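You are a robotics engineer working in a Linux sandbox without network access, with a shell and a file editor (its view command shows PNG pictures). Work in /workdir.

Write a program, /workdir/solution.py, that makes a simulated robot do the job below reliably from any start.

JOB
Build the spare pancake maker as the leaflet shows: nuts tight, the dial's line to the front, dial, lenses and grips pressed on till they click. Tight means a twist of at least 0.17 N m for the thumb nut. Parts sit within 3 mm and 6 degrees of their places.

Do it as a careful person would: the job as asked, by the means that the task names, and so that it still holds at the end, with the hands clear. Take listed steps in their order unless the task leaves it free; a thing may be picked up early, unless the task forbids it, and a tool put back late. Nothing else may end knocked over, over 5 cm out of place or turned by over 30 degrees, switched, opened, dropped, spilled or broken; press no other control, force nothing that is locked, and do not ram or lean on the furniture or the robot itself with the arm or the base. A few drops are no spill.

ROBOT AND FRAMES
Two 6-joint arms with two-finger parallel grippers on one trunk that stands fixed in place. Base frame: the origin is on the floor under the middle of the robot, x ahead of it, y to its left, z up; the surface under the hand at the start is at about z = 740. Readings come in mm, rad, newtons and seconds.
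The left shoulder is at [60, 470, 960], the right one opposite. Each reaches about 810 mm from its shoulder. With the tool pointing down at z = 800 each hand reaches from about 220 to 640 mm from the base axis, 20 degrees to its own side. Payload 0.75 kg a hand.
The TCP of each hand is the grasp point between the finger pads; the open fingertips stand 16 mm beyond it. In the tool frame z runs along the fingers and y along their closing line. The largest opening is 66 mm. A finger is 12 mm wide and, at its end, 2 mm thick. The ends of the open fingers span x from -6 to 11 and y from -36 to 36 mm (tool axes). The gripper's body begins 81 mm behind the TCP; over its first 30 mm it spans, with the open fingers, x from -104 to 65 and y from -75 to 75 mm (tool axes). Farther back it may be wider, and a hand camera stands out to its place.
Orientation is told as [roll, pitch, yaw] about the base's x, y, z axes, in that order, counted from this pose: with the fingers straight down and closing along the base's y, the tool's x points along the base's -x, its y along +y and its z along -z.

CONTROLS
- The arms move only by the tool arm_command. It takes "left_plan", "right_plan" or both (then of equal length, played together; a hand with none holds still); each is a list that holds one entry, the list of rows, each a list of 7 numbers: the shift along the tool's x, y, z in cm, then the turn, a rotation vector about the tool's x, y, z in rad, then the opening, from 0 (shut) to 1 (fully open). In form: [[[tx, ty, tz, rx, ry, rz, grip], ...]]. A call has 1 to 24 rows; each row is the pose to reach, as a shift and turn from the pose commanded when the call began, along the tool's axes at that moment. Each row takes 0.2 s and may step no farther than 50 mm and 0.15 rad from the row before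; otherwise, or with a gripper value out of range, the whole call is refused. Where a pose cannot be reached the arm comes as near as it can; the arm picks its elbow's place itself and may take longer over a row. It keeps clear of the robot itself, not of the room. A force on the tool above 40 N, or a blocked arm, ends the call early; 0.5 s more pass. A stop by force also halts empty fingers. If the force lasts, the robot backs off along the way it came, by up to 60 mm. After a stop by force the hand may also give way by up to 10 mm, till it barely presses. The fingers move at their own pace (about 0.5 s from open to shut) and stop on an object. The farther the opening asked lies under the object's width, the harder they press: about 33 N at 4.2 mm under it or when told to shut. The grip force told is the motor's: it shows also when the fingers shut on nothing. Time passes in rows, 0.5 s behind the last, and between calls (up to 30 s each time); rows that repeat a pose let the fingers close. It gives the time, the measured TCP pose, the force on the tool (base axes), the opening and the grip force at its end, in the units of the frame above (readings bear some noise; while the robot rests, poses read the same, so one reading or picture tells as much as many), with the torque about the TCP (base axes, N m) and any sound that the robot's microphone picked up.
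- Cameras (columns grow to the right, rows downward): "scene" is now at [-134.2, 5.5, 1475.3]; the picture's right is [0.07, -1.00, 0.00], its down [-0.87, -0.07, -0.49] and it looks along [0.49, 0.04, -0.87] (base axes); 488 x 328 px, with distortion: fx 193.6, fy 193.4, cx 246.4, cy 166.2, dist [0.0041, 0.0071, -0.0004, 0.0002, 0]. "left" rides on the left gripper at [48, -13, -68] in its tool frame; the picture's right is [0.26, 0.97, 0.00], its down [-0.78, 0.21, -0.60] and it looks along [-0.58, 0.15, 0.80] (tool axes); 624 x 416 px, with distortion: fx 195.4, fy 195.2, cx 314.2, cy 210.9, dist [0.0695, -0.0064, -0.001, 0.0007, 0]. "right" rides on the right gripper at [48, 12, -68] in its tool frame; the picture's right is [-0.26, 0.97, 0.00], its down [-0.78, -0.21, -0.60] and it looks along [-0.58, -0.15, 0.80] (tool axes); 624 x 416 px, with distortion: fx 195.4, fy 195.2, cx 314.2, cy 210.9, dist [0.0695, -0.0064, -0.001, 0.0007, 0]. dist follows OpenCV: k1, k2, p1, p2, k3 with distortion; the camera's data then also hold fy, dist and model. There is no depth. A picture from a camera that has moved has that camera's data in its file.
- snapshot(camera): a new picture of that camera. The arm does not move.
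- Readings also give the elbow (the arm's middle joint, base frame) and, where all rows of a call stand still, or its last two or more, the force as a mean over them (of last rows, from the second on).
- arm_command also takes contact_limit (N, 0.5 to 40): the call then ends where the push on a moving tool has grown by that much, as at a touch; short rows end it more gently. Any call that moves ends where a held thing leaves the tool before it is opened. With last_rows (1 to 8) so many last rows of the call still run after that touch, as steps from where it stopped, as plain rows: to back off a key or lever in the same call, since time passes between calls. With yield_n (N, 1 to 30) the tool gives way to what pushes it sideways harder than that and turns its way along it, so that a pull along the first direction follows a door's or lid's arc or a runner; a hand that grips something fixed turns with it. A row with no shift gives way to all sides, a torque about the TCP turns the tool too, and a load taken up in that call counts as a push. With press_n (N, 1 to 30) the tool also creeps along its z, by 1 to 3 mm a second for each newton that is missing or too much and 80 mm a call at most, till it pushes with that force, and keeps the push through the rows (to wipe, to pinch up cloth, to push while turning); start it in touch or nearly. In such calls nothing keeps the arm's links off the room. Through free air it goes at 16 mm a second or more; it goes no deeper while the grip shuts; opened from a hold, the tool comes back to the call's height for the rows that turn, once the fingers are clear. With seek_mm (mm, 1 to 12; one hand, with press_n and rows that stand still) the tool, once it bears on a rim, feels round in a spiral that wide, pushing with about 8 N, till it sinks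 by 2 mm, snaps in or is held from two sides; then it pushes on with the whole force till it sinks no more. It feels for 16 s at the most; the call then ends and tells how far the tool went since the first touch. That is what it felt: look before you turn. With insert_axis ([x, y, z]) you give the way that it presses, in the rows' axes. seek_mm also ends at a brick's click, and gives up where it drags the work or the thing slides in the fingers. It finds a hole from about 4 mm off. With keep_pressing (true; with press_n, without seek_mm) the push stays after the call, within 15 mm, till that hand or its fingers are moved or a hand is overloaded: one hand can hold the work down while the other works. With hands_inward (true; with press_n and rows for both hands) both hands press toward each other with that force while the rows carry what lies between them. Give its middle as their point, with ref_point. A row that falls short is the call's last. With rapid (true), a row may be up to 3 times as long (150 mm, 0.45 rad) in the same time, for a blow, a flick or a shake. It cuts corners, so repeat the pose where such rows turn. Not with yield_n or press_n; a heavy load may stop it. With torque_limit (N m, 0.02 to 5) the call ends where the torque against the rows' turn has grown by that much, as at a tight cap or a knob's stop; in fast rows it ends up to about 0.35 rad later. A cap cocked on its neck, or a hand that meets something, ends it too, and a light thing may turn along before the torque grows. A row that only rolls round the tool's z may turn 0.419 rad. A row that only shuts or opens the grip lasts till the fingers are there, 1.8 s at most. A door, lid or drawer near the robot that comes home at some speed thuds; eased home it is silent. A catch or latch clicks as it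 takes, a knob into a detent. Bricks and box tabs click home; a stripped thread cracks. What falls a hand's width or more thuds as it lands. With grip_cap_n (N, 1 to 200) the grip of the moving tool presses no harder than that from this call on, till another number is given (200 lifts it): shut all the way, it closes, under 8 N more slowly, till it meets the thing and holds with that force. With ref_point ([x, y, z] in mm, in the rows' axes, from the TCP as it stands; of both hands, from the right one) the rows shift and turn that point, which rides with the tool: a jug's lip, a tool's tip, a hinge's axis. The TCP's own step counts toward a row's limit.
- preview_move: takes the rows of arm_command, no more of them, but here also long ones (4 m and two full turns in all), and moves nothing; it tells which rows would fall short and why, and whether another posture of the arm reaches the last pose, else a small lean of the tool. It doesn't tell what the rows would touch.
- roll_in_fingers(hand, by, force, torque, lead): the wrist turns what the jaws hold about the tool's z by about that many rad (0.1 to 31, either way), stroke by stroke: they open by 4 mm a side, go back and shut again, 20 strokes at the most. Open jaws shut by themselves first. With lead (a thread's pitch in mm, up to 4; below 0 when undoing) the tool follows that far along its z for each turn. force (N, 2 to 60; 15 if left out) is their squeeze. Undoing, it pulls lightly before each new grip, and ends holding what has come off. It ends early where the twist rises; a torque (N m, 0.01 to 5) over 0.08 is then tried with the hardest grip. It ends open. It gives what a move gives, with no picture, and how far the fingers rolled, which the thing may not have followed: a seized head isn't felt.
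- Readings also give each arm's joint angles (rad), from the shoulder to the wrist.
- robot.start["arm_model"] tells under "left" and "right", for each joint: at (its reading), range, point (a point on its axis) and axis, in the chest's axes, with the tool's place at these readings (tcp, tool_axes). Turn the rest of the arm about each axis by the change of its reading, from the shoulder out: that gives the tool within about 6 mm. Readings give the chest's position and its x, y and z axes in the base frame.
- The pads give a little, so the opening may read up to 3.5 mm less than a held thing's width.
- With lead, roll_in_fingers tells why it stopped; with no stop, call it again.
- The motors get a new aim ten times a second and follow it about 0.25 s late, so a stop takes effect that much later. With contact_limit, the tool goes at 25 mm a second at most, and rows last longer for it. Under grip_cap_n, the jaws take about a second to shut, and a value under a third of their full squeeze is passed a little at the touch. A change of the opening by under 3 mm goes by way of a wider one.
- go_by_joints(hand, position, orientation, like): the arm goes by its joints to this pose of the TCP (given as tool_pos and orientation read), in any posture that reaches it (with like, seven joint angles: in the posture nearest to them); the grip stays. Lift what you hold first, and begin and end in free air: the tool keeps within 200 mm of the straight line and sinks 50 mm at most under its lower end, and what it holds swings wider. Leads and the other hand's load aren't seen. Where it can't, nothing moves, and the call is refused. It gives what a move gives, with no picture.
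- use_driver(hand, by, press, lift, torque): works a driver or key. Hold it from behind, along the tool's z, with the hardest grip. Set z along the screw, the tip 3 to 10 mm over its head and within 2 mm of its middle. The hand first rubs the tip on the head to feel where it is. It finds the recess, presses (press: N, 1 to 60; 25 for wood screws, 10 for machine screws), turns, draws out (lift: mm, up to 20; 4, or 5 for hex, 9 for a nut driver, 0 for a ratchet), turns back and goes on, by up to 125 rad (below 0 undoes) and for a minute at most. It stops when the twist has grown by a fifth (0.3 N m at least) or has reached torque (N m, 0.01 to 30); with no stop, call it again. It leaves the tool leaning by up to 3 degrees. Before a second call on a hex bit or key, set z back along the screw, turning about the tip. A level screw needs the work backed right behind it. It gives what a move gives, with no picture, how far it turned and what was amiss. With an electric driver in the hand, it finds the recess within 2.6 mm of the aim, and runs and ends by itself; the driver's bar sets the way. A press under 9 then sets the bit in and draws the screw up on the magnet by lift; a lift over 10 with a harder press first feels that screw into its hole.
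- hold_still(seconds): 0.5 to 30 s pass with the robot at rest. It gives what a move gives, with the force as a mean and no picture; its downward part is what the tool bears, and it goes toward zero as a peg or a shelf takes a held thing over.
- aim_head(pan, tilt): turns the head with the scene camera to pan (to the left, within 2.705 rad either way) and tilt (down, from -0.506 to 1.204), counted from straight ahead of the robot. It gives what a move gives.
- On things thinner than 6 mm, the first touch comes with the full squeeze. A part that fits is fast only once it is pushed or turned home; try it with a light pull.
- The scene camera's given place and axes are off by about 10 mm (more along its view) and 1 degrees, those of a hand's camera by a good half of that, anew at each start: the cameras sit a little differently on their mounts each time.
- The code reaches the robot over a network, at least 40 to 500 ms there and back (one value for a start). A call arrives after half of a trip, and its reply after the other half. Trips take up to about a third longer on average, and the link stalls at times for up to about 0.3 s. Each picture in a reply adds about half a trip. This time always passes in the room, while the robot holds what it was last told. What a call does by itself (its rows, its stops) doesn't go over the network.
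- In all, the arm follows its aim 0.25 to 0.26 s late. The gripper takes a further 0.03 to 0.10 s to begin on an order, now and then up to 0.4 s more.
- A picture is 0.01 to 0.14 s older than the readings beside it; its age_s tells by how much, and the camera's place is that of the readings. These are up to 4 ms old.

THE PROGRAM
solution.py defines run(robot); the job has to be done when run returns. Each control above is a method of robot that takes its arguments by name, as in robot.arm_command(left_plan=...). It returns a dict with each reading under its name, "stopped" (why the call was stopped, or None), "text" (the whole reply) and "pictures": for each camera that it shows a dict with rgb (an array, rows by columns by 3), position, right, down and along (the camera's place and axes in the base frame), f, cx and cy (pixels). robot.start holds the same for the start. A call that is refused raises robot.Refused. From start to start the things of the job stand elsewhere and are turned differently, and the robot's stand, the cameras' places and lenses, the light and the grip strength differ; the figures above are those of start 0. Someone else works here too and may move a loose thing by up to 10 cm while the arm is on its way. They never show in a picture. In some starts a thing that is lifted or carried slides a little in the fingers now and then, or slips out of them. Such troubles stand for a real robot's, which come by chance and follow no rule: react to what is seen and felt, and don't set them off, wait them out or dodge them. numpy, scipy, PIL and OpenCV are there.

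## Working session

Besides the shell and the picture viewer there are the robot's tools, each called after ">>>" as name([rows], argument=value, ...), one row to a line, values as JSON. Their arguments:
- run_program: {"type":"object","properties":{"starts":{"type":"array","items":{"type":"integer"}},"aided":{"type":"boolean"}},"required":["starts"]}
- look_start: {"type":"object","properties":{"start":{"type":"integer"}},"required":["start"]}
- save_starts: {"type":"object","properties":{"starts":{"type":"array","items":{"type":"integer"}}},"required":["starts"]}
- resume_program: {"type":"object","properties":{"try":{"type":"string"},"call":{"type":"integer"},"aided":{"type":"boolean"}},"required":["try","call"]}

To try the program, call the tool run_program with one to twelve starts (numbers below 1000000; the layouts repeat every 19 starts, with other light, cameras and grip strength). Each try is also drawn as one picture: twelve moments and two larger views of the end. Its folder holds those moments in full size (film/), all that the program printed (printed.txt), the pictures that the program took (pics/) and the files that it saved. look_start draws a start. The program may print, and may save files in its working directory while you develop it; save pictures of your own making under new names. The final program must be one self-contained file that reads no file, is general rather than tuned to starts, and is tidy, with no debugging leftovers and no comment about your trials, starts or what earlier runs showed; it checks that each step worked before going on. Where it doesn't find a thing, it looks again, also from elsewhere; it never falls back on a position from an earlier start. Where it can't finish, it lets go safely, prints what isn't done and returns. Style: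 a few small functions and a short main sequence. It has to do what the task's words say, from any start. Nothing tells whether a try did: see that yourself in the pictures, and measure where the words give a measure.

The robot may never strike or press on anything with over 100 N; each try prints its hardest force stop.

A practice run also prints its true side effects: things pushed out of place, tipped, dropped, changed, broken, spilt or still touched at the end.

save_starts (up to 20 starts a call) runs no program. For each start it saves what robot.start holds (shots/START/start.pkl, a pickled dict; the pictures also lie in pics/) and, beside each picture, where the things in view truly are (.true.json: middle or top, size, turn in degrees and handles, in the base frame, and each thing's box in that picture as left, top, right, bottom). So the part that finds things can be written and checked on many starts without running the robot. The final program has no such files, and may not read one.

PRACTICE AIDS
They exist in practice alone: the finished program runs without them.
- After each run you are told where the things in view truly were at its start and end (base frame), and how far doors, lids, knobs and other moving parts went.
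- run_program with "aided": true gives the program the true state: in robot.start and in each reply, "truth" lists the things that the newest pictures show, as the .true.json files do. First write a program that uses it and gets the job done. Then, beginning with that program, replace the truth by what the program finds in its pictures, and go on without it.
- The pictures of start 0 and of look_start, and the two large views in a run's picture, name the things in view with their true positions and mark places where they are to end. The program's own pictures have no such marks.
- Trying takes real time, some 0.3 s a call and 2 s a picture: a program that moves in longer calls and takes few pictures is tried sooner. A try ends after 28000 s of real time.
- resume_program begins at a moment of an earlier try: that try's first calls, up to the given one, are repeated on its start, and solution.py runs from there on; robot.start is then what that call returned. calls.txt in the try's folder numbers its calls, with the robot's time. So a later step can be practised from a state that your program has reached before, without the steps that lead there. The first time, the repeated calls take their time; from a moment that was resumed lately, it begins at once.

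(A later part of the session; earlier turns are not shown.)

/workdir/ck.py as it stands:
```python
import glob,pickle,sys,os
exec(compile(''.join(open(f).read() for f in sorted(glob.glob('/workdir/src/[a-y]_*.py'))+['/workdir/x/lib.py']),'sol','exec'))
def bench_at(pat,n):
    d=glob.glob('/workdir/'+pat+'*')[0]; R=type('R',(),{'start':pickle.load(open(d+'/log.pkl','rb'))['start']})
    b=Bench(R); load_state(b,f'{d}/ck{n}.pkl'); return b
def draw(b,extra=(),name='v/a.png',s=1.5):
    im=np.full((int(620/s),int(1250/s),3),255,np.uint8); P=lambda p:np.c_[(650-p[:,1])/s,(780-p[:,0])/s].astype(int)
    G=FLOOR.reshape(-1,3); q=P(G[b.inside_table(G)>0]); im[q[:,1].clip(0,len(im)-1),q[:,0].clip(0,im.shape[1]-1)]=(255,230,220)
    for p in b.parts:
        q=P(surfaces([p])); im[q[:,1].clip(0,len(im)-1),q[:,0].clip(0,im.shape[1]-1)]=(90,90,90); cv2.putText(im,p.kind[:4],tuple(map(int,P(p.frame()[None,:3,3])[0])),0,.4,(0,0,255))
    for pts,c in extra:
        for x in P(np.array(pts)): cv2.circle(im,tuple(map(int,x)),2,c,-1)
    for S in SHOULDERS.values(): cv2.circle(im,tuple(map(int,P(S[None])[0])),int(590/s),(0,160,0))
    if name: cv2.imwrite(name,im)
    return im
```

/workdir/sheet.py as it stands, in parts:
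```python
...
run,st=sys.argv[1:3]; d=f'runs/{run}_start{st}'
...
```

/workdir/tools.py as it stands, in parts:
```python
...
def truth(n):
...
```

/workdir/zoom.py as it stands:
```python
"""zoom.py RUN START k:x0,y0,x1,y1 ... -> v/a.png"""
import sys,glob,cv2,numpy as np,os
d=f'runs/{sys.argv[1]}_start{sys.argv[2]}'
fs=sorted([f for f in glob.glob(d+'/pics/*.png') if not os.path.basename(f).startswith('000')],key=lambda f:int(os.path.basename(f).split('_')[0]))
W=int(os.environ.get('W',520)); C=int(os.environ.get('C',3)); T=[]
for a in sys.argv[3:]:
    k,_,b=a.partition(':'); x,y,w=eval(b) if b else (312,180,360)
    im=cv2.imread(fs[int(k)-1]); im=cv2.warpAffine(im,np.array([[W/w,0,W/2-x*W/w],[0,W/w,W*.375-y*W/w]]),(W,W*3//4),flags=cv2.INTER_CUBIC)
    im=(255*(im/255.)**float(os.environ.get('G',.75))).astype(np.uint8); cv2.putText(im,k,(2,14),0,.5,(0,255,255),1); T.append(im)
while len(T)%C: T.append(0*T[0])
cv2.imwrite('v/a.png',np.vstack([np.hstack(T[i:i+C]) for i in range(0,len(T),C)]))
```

View /workdir/v/a.png

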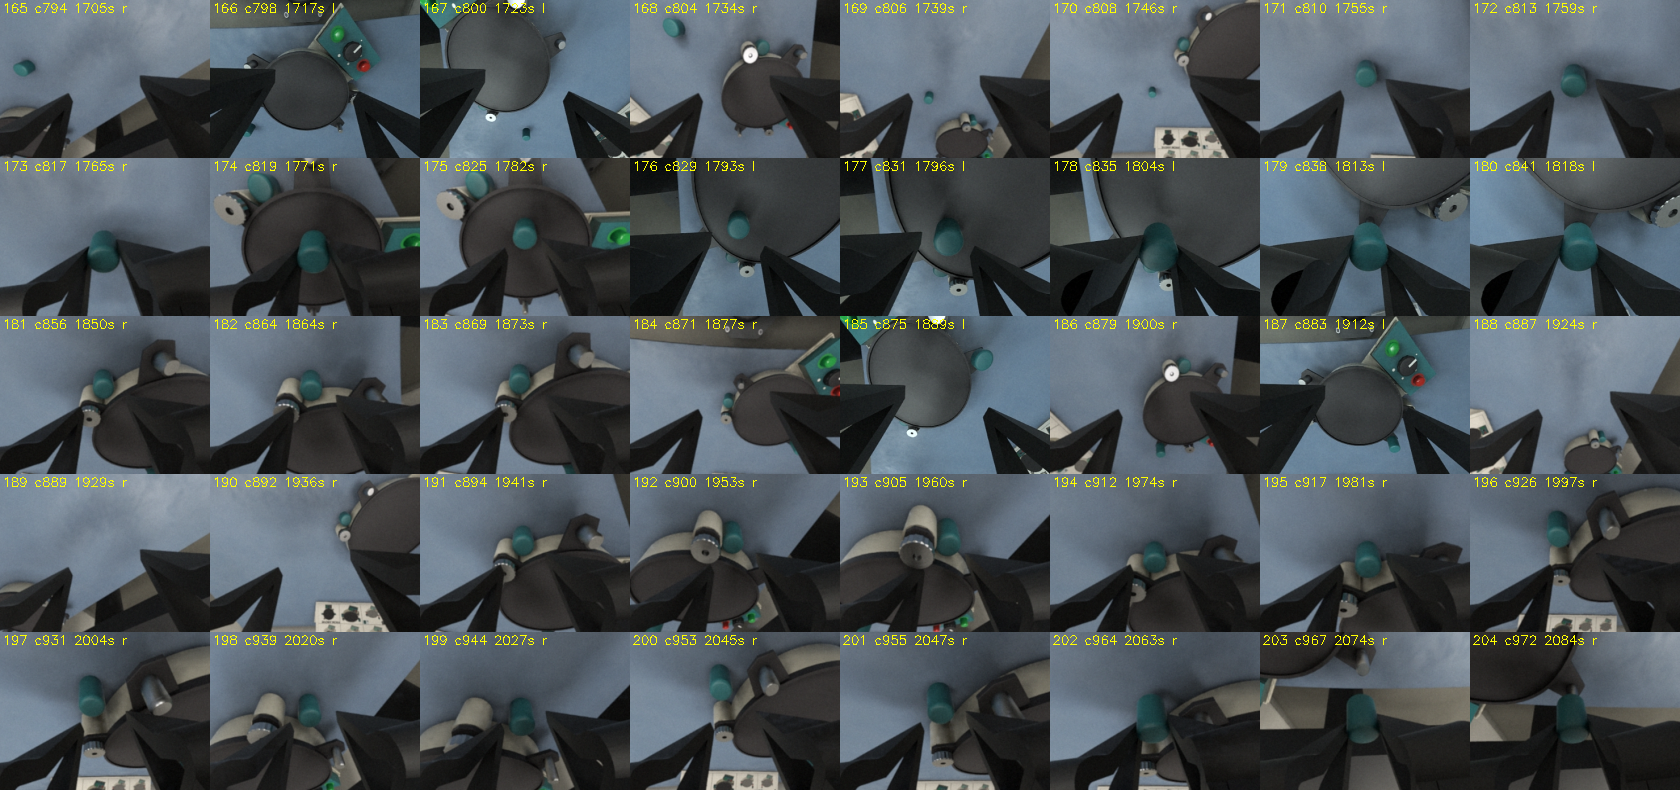

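```bash
cd /workdir; for s in 97 108 112 113; do W=140 C=12 O=v/s$s.png CROP="(190,70,450,300)" python sheet.py 030 $s 13 132 1; done; python - <<'E'
import cv2
print(cv2.imread('v/s97.png').shape)
E
```

```text
168 168
159 159
182 182
175 175
(1230, 1680, 3)
```

View /workdir/v/s108.png

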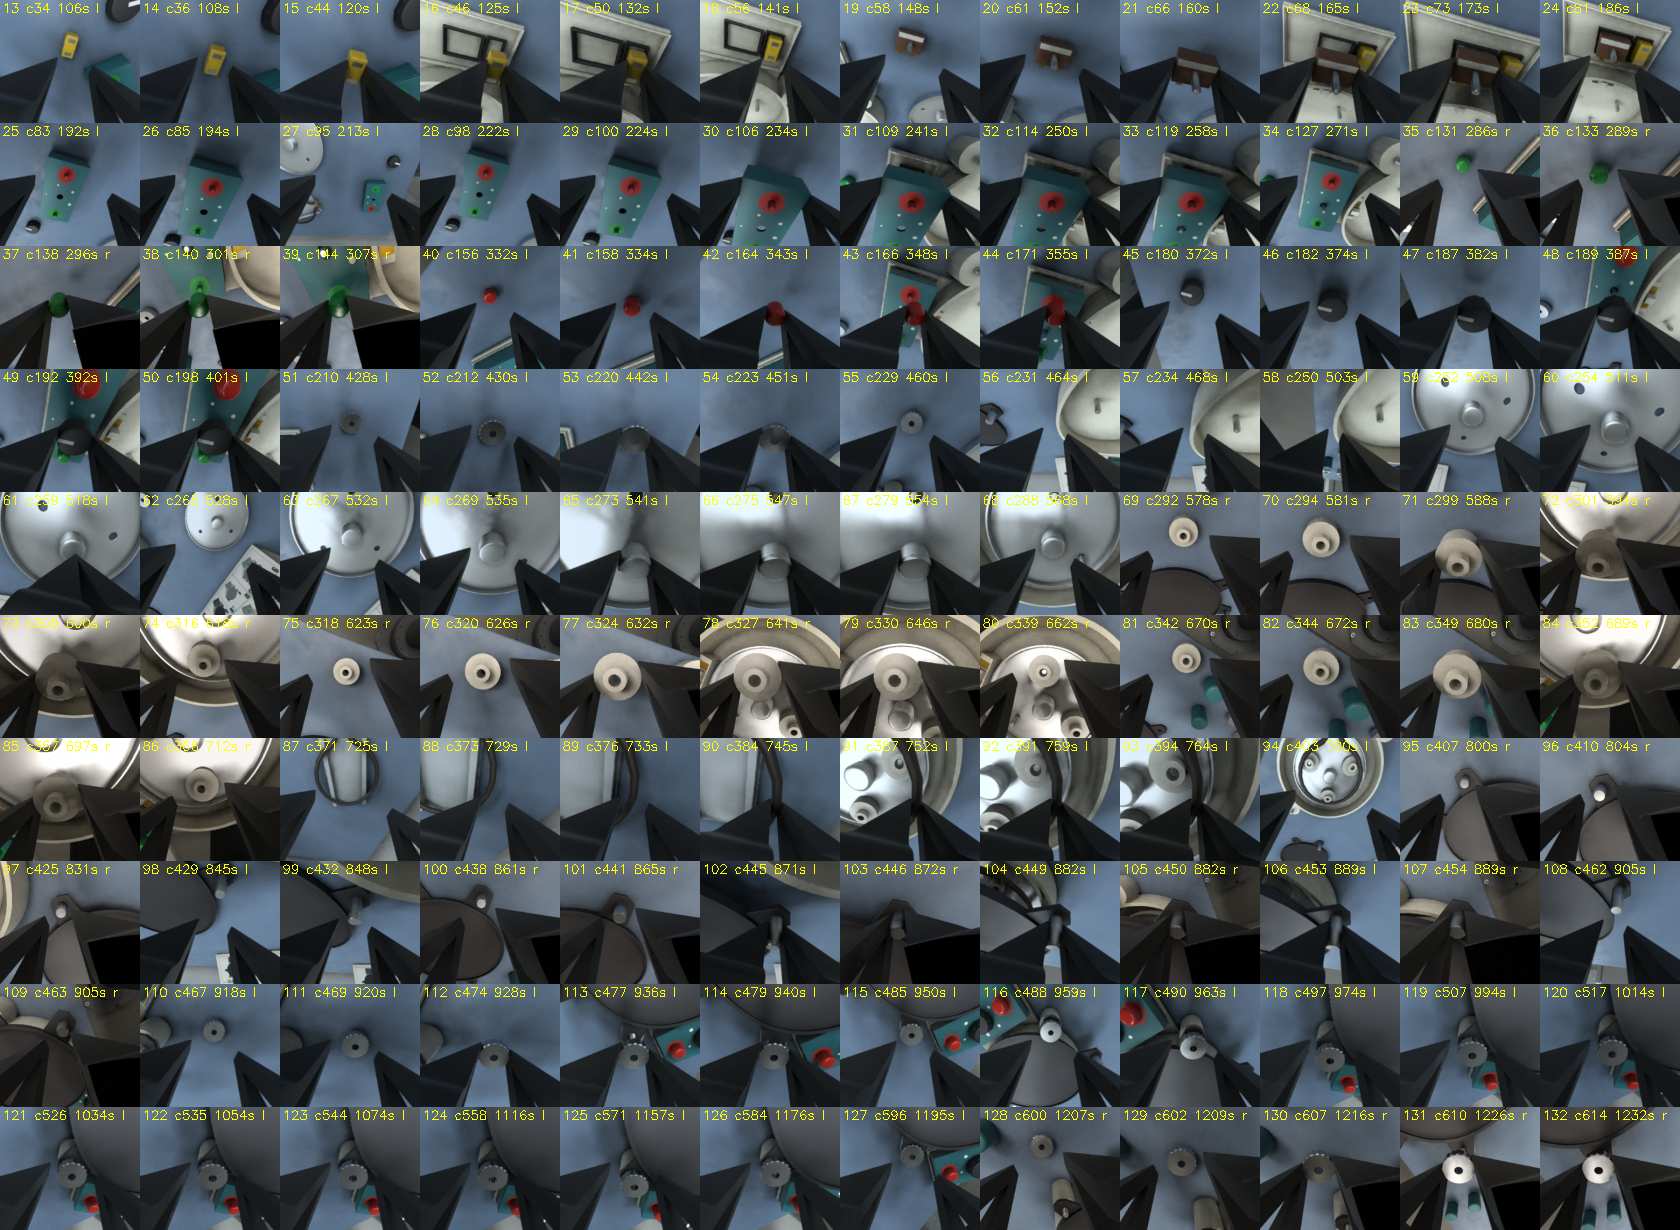

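```bash
cd /workdir; cat > halts.py <<'E'
"""halts.py RUN START... : pictures round each resync that is not a nut stop"""
import sys,subprocess,cv2,numpy as np,os
rows=[]
for st in sys.argv[2:]:
    calls=[l.split() for l in open(f'runs/{sys.argv[1]}_start{st}/calls.txt')]; n=0; ks=[]
    for i,c in enumerate(calls):
        n+='snapshot' in c
        if 'go_by_joints' in c and i>2: ks.append((n,int(c[0])))
    print(st,ks)
    for n,c in ks[:int(os.environ.get('N',1))]:
        subprocess.run(['python','sheet.py',sys.argv[1],st,','.join(str(k) for k in range(n-2,n+6))],env=dict(os.environ,W='210',C='8',O='v/t.png',CROP='(130,20,500,300)'),capture_output=True)
        rows.append(cv2.imread('v/t.png'))
cv2.imwrite('v/a.png',np.vstack(rows))
E
python halts.py 030 97 112 113 111 100
```

```text
97 [(69, 302), (138, 650), (156, 783), (157, 797)]
112 [(121, 541), (121, 542), (153, 726), (170, 876), (171, 892)]
113 [(74, 312), (146, 662), (147, 677), (163, 795), (164, 819)]
111 [(172, 802), (189, 941)]
100 [(154, 744), (155, 757), (171, 883), (172, 899)]
```

View /workdir/v/a.png

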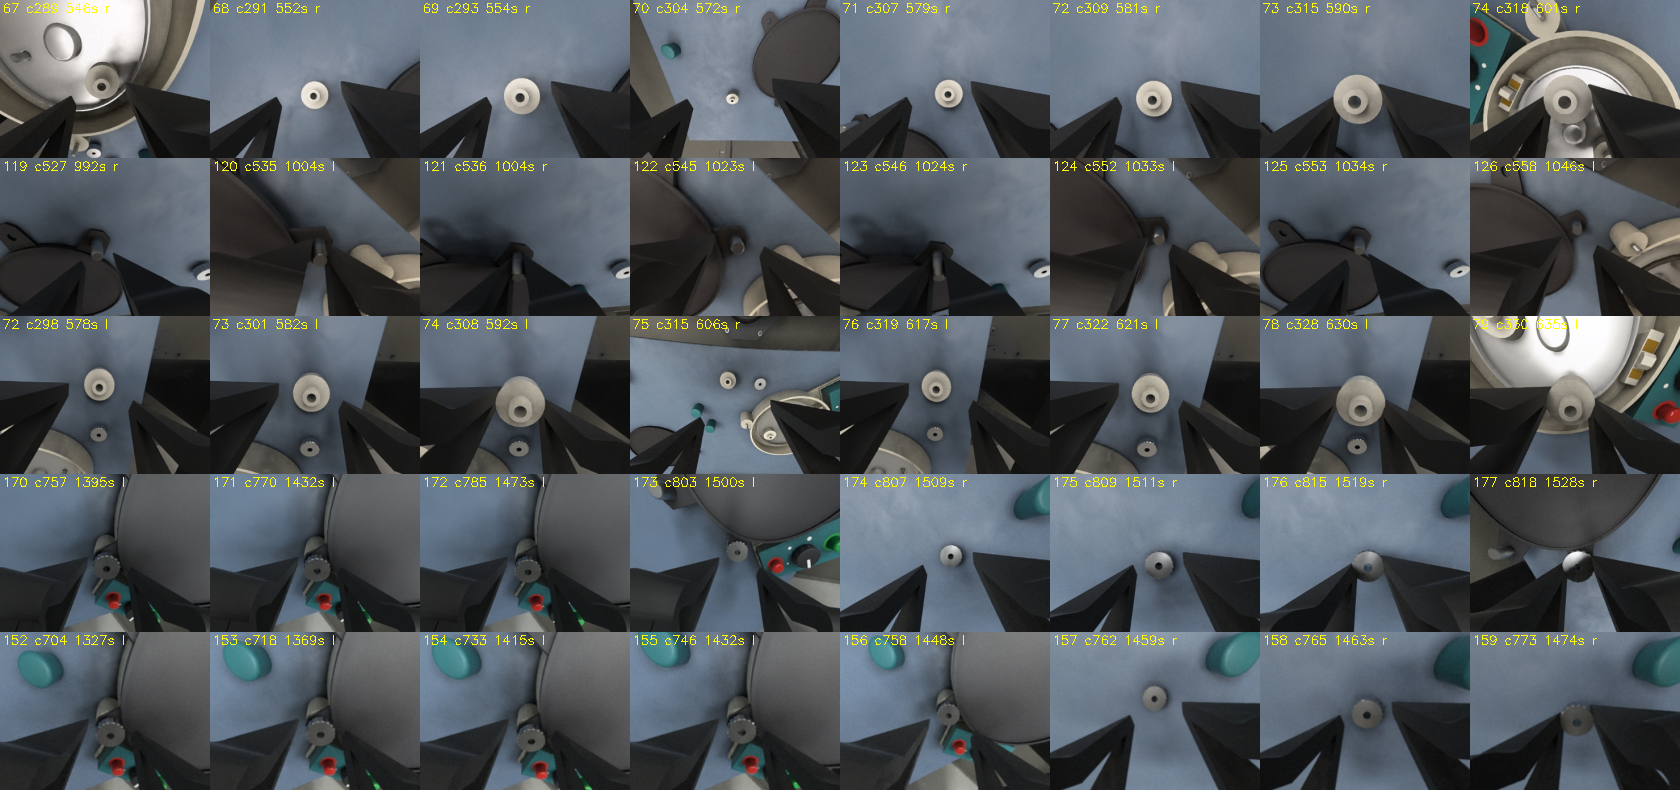

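```bash
cd /workdir; python - <<'E'
from tools import *
T=truth(0)
for t in T:
    if t['name'] in('thumb nut','heat fuse','red lens','handle grip','thermostat','heat dial','insulator'): print(t)
E
cat dev.py | head -60; cat t20.py; cat off.py | head -40
```

```text
{'name': 'thermostat', 'centre': [377.0, 190.0, 760.0], 'size': [34.0, 31.0, 40.0], 'yaw': -145.0, 'tilt': 0, 'foot_top_z': [740.0, 780.0], 'box': [207, 138, 216, 147]}
{'name': 'heat fuse', 'centre': [557.0, 317.0, 748.0], 'size': [14.0, 26.0, 16.0], 'yaw': -18.0, 'tilt': 0, 'foot_top_z': [740.0, 756.0], 'box': [190, 109, 196, 113]}
{'name': 'insulator', 'centre': [464.0, -252.0, 753.0], 'size': [34.0, 34.0, 27.0], 'yaw': 27.0, 'tilt': 0, 'foot_top_z': [740.0, 767.0], 'box': [304, 130, 312, 139]}
{'name': 'insulator', 'centre': [383.0, -213.0, 753.0], 'size': [34.0, 34.0, 27.0], 'yaw': 105.0, 'tilt': 0, 'foot_top_z': [740.0, 767.0], 'box': [296, 143, 305, 152]}
{'name': 'insulator', 'centre': [309.0, -55.0, 753.0], 'size': [34.0, 34.0, 27.0], 'yaw': 167.0, 'tilt': 0, 'foot_top_z': [740.0, 767.0], 'box': [261, 155, 269, 164]}
{'name': 'heat dial', 'centre': [318.0, 266.0, 748.0], 'size': [28.0, 28.0, 16.0], 'yaw': -73.0, 'tilt': 0, 'foot_top_z': [740.0, 756.0], 'box': [189, 148, 196, 156]}
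{'name': 'red lens', 'centre': [422.0, 257.0, 748.0], 'size': [16.0, 16.0, 16.0], 'yaw': -8.0, 'tilt': 0, 'foot_top_z': [740.0, 756.0]}
{'name': 'thumb nut', 'centre': [322.0, 124.0, 747.0], 'size': [24.0, 24.0, 15.0], 'yaw': 114.0, 'tilt': 0, 'foot_top_z': [740.0, 755.0], 'box': [221, 150, 228, 156]}
{'name': 'handle grip', 'centre': [404.0, -276.0, 757.0], 'size': [26.0, 26.0, 34.0], 'yaw': -100.0, 'tilt': 0, 'foot_top_z': [740.0, 774.0], 'box': [311, 140, 319, 148]}
{'name': 'thumb nut', 'centre': [438.0, -196.0, 747.0], 'size': [24.0, 24.0, 15.0], 'yaw': -64.0, 'tilt': 0, 'foot_top_z': [740.0, 755.0], 'box': [294, 135, 299, 140]}
import pickle, json, glob, os, sys
exec(''.join(open(f).read() for f in sorted(glob.glob('/workdir/src/[a-y]_*.py'))))
from tools import load, truth, save, grid
np.set_printoptions(suppress=True,linewidth=200,precision=2)
def overlay(view,rgb,items,s=3,box=None,flip=True):
    im=cv2.resize(rgb,None,fx=s,fy=s,interpolation=cv2.INTER_CUBIC)
    allp=[]
    for k,(solids,frame) in enumerate(items):
        o=Outline(view,solids,frame,[it for j,it in enumerate(items) if j!=k])
        if len(o.points)==0: continue
        px=o.pixels(frame); off,cl=o.match(frame,1.5); allp.append(px)
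        for p,d,c in zip(px,off,cl):
            cv2.circle(im,tuple(np.rint(((p+0.5)*s-0.5)*16).astype(int)),14,(0,255,0) if c>0.2 and abs(d)<0.6 else (255,0,255),-1,cv2.LINE_AA,4)
    if box is not None:
        c=np.vstack(allp); c=(c.min(0)+c.max(0))/2 if len(box)==2 else np.array(box[2:])
        im=cv2.getRectSubPix(im,(int(box[0]*s),int(box[1]*s)),(float(round(c[0]*s)),float(round(c[1]*s))))
    return im[::-1,::-1] if flip else im
def readpose(r,h): return pose(r[h+'_tool_pos'],Rotation.from_euler('xyz',r[h+'_orientation']).as_matrix()@np.diag([-1,1,-1]))
def darkmask(L,h):
    m=np.percentile(np.array([e['pic']['rgb'].max(2) for e in L if e['h']==h]),85,axis=0)<95
    return cv2.dilate(cv2.morphologyEx(m.astype(np.uint8),cv2.MORPH_OPEN,np.ones((3,3))),np.ones((7,7)))>0
def rect(view,frame,z,x0,x1,y0,y1,s,gridstep=10):
    X,Y=np.meshgrid(np.arange(x0,x1,1/s),np.arange(y1,y0,-1/s))
    im=view.colours(view.project(carry(frame,np.stack([X,Y,0*X+z],-1)))).astype(np.uint8).copy()
    for x in range(int(np.ceil(x0/gridstep))*gridstep,int(x1),gridstep):
        for y in range(int(np.ceil(y0/gridstep))*gridstep,int(y1),gridstep):
            cv2.circle(im,(int(round((x-x0)*s)),int(round((y1-y)*s))),2 if x%50==0 and y%50==0 else 1,(255,0,0) if x*y else (0,160,0),-1)
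    return im
_sp=spaced
def bundle(make,par,free,views,frames,iters=6,reach=2.0,fixpose=False,priors=None,verbose=True,psig=5.0):
    """adjust model params + per-view poses"""
    global spaced
    par=dict(par); frames=list(frames)
    for it in range(iters):
        rows=[];rhs=[];ws=[]
        nP=len(free); n=nP+6*len(views)
        A=np.zeros((n,n)); b=np.zeros(n); res=[]
        for k,(v,F) in enumerate(zip(views,frames)):
            rec=[]
            def sp1(l): s=_sp(l); rec.append(s); return s
            spaced=sp1; o=Outline(v,make(par),F); spaced=_sp
            if len(o.points)<10: continue
            r=reach*(1-0.5*it/max(iters-1,1)); off,cl=o.match(F,round(r*2)/2)
            J=np.zeros((len(off),n)); J[:,nP+6*k:nP+6*k+6]=(o.motion(F)*o.normal[...,None]).sum(1)
            px=o.pixels(F)
            for j,name in enumerate(free):
                p2=dict(par); p2[name]+=0.01; itr=iter(rec); spaced=lambda l:next(itr)
                E=np.vstack([s.edges(inverse(F)[:3,3]) for s in make(p2)]); spaced=_sp
                J[:,j]=((v.project(carry(F,E[o.index,:3]))-px)*o.normal).sum(1)/0.01
            w=cl/(1+(off/(0.45*r))**2)**2
            A+=(J.T*w)@J; b+=J.T@(w*off); res.append(np.mean(np.sqrt(cl)*np.exp(-(off/0.9)**2)))
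            if priors is not None:
                S=np.linalg.inv(priors[k][1]); sl=slice(nP+6*k,nP+6*k+6); A[sl,sl]+=S; b[sl]-=S@step_between(priors[k][0],F)
        A+=np.diag([1/psig**2]*nP+([1e8]*6 if fixpose else [1e-2]*3+[100]*3)*len(views))
        d=np.linalg.solve(A,b)
        for j,name in enumerate(free): par[name]+=d[j]
        frames=[nudged(F,d[nP+6*k:nP+6*k+6]) for k,F in enumerate(frames)]
    if verbose:
        sd=np.sqrt(np.diag(np.linalg.inv(A)))
        print(' '.join(f'{nm}={par[nm]:.2f}({sd[j]:.2f})' for j,nm in enumerate(free))); print('q',np.array(res))
"""planner only. args: starts (n>=19 -> layout n%19 with random disturbances)"""
from ck import *
import time
from tools import load,truth
EDGE=[235,205,240,238,245,255,258,250,235,278,205,275,245,243,250,280,295,298,205]
def sim(n):
    L=n%19; rng=np.random.default_rng(n); b=Bench(type('R',(),{'start':load(L)})); out=[]; G=advance.__globals__; t=time.time()
    for k,F in true_parts(truth(L)):
        b.add(k,F,[1]*6)
        if k=='element': b.add('rest',shifted(F,-20*UP),[1]*6)
    b.table_edges=ConvexHull(np.vstack([[(x,y) for x in (EDGE[L],600) for y in (-520,560)],surfaces(b.parts)[:,:2]])).equations
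    def free(F,r,me):
        P=cKDTree(surfaces([p for p in b.parts if p is not me])[:,:2])
        for k in range(500):
            A=shifted(F,(*polar(rng.uniform(.3,1)*r,rng.uniform(0,360)),0))@upright(0,0,0,rng.uniform(-.4,.4)); pts=carry(A,relief(me.kind)[::3])
            if P.query(pts[:,:2])[0].min()>25 and b.inside_table(pts).min()>0: return A
        return F
    for k in missing(b).elements(): p=b.add(k,upright(380,-250),[1]*6); p.place.value=free(p.frame(),130,p)
    if n>=19:
        for h in b.hands: h.offsets.value=rng.normal(0,0.025,6)
        for p in rng.choice([p for p in b.parts if p.kind not in('rest','element')],3,replace=False): p.place.value=free(p.frame(),100,p)
    def rel(b,r):
        if r.cost>4*HARD: raise Trouble('reach')
        r.part.carrier=None; r.part.place.value=r.goal; out.append(f'R{r.part.kind[:2]}{min(r.cost,99):.0f}'+'^'*int(r.goal[2,3]>750))
    def dr(b,p): p.part.place.value=nudged(p.goal[-1],rng.normal(0,1,6)*(4,4,0,0,0,.06)); out.append(f'D{p.part.kind[:2].upper()}{min(p.cost,99):.0f}')
    def fp(b,P,st): p=P[0].part; p.carrier=b.named('housing'); p.place.value=st.seat; p.step=st; out.append(f'{st.kind[:2]}{max(x.cost for x in P):.0f}')
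    def sd(b,nut): c=screw_plan(b,nut).cost; nut.tight=c<HARD; out.append(f'S{min(c,99):.0f}')
    G.update(relay=rel,drag=dr,fit_part=fp,screw_down=sd); A=b.attempts
    while to_do(b) and A[to_do(b)[0]]<7:
        A[to_do(b)[0]]+=1
        try: advance(b,to_do(b))
        except Trouble as e: out.append('!'+str(e)[:12])
    print(n,'FAIL' if to_do(b) else 'ok',' '.join(out),f'{time.time()-t:.0f}s',flush=True)
    if to_do(b): draw(b,name=f'v/fail{n}.png',s=2)
for n in map(int,sys.argv[1:]): sim(n)
from ck import *
import json
def pics(run,st):
    d=f'/workdir/runs/{run}_start{st}'
    return sorted([f for f in glob.glob(d+'/pics/*.png') if not os.path.basename(f).startswith('000')],key=lambda f:int(os.path.basename(f).split('_')[0]))
def view(run,st,k,opening=66):
    f=pics(run,st)[k-1]; P=json.load(open(f[:-3]+'json')); P['rgb']=cv2.imread(f)[...,::-1]; V=View(P); V.raw=P['rgb']
    s=1 if 'right' in f else -1
    M=pose((48,12.5*s,-68),np.array([[-.26*s,.97,0],[-.78,-.21*s,-.6],[-.58,-.15*s,.8]]).T); V.hidden=finger_mask(V,M,opening); return V
def wide(V,solids,F,sig,others=(),n=3):
    f=None
    for k in range(n):
        g=fit(V,solids,F,np.diag(np.square(np.array(sig)/(1+k))),others,8)
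        if f is None or g.quality>=f.quality-.02: f=g; F=f.frame
    return f
def overlay(V,items,x,y,w,W=700):
    im=cv2.warpAffine(np.ascontiguousarray(V.raw[...,::-1]),np.array([[W/w,0,W/2-x*W/w],[0,W/w,W*.375-y*W/w]]),(W,W*3//4),flags=cv2.INTER_CUBIC)
    for solids,F,c,others in items:
        for p in Outline(V,solids,F,others).pixels(F): cv2.circle(im,(int((p[0]-x)*W/w+W/2),int((p[1]-y)*W/w+W*.375)),1,c,-1)
    return im
```

```bash
cd /workdir; W=280 C=6 python zoom.py 030 101 103:345,180,90 104:330,190,110 105:322,215,110 173:468,115,110 175:420,95,80 247:362,130,70 245:330,170,70 252:395,90,70 274:395,70,70 253:235,105,70 99:460,35,90 101:480,35,90
```

```text
(no output)
```

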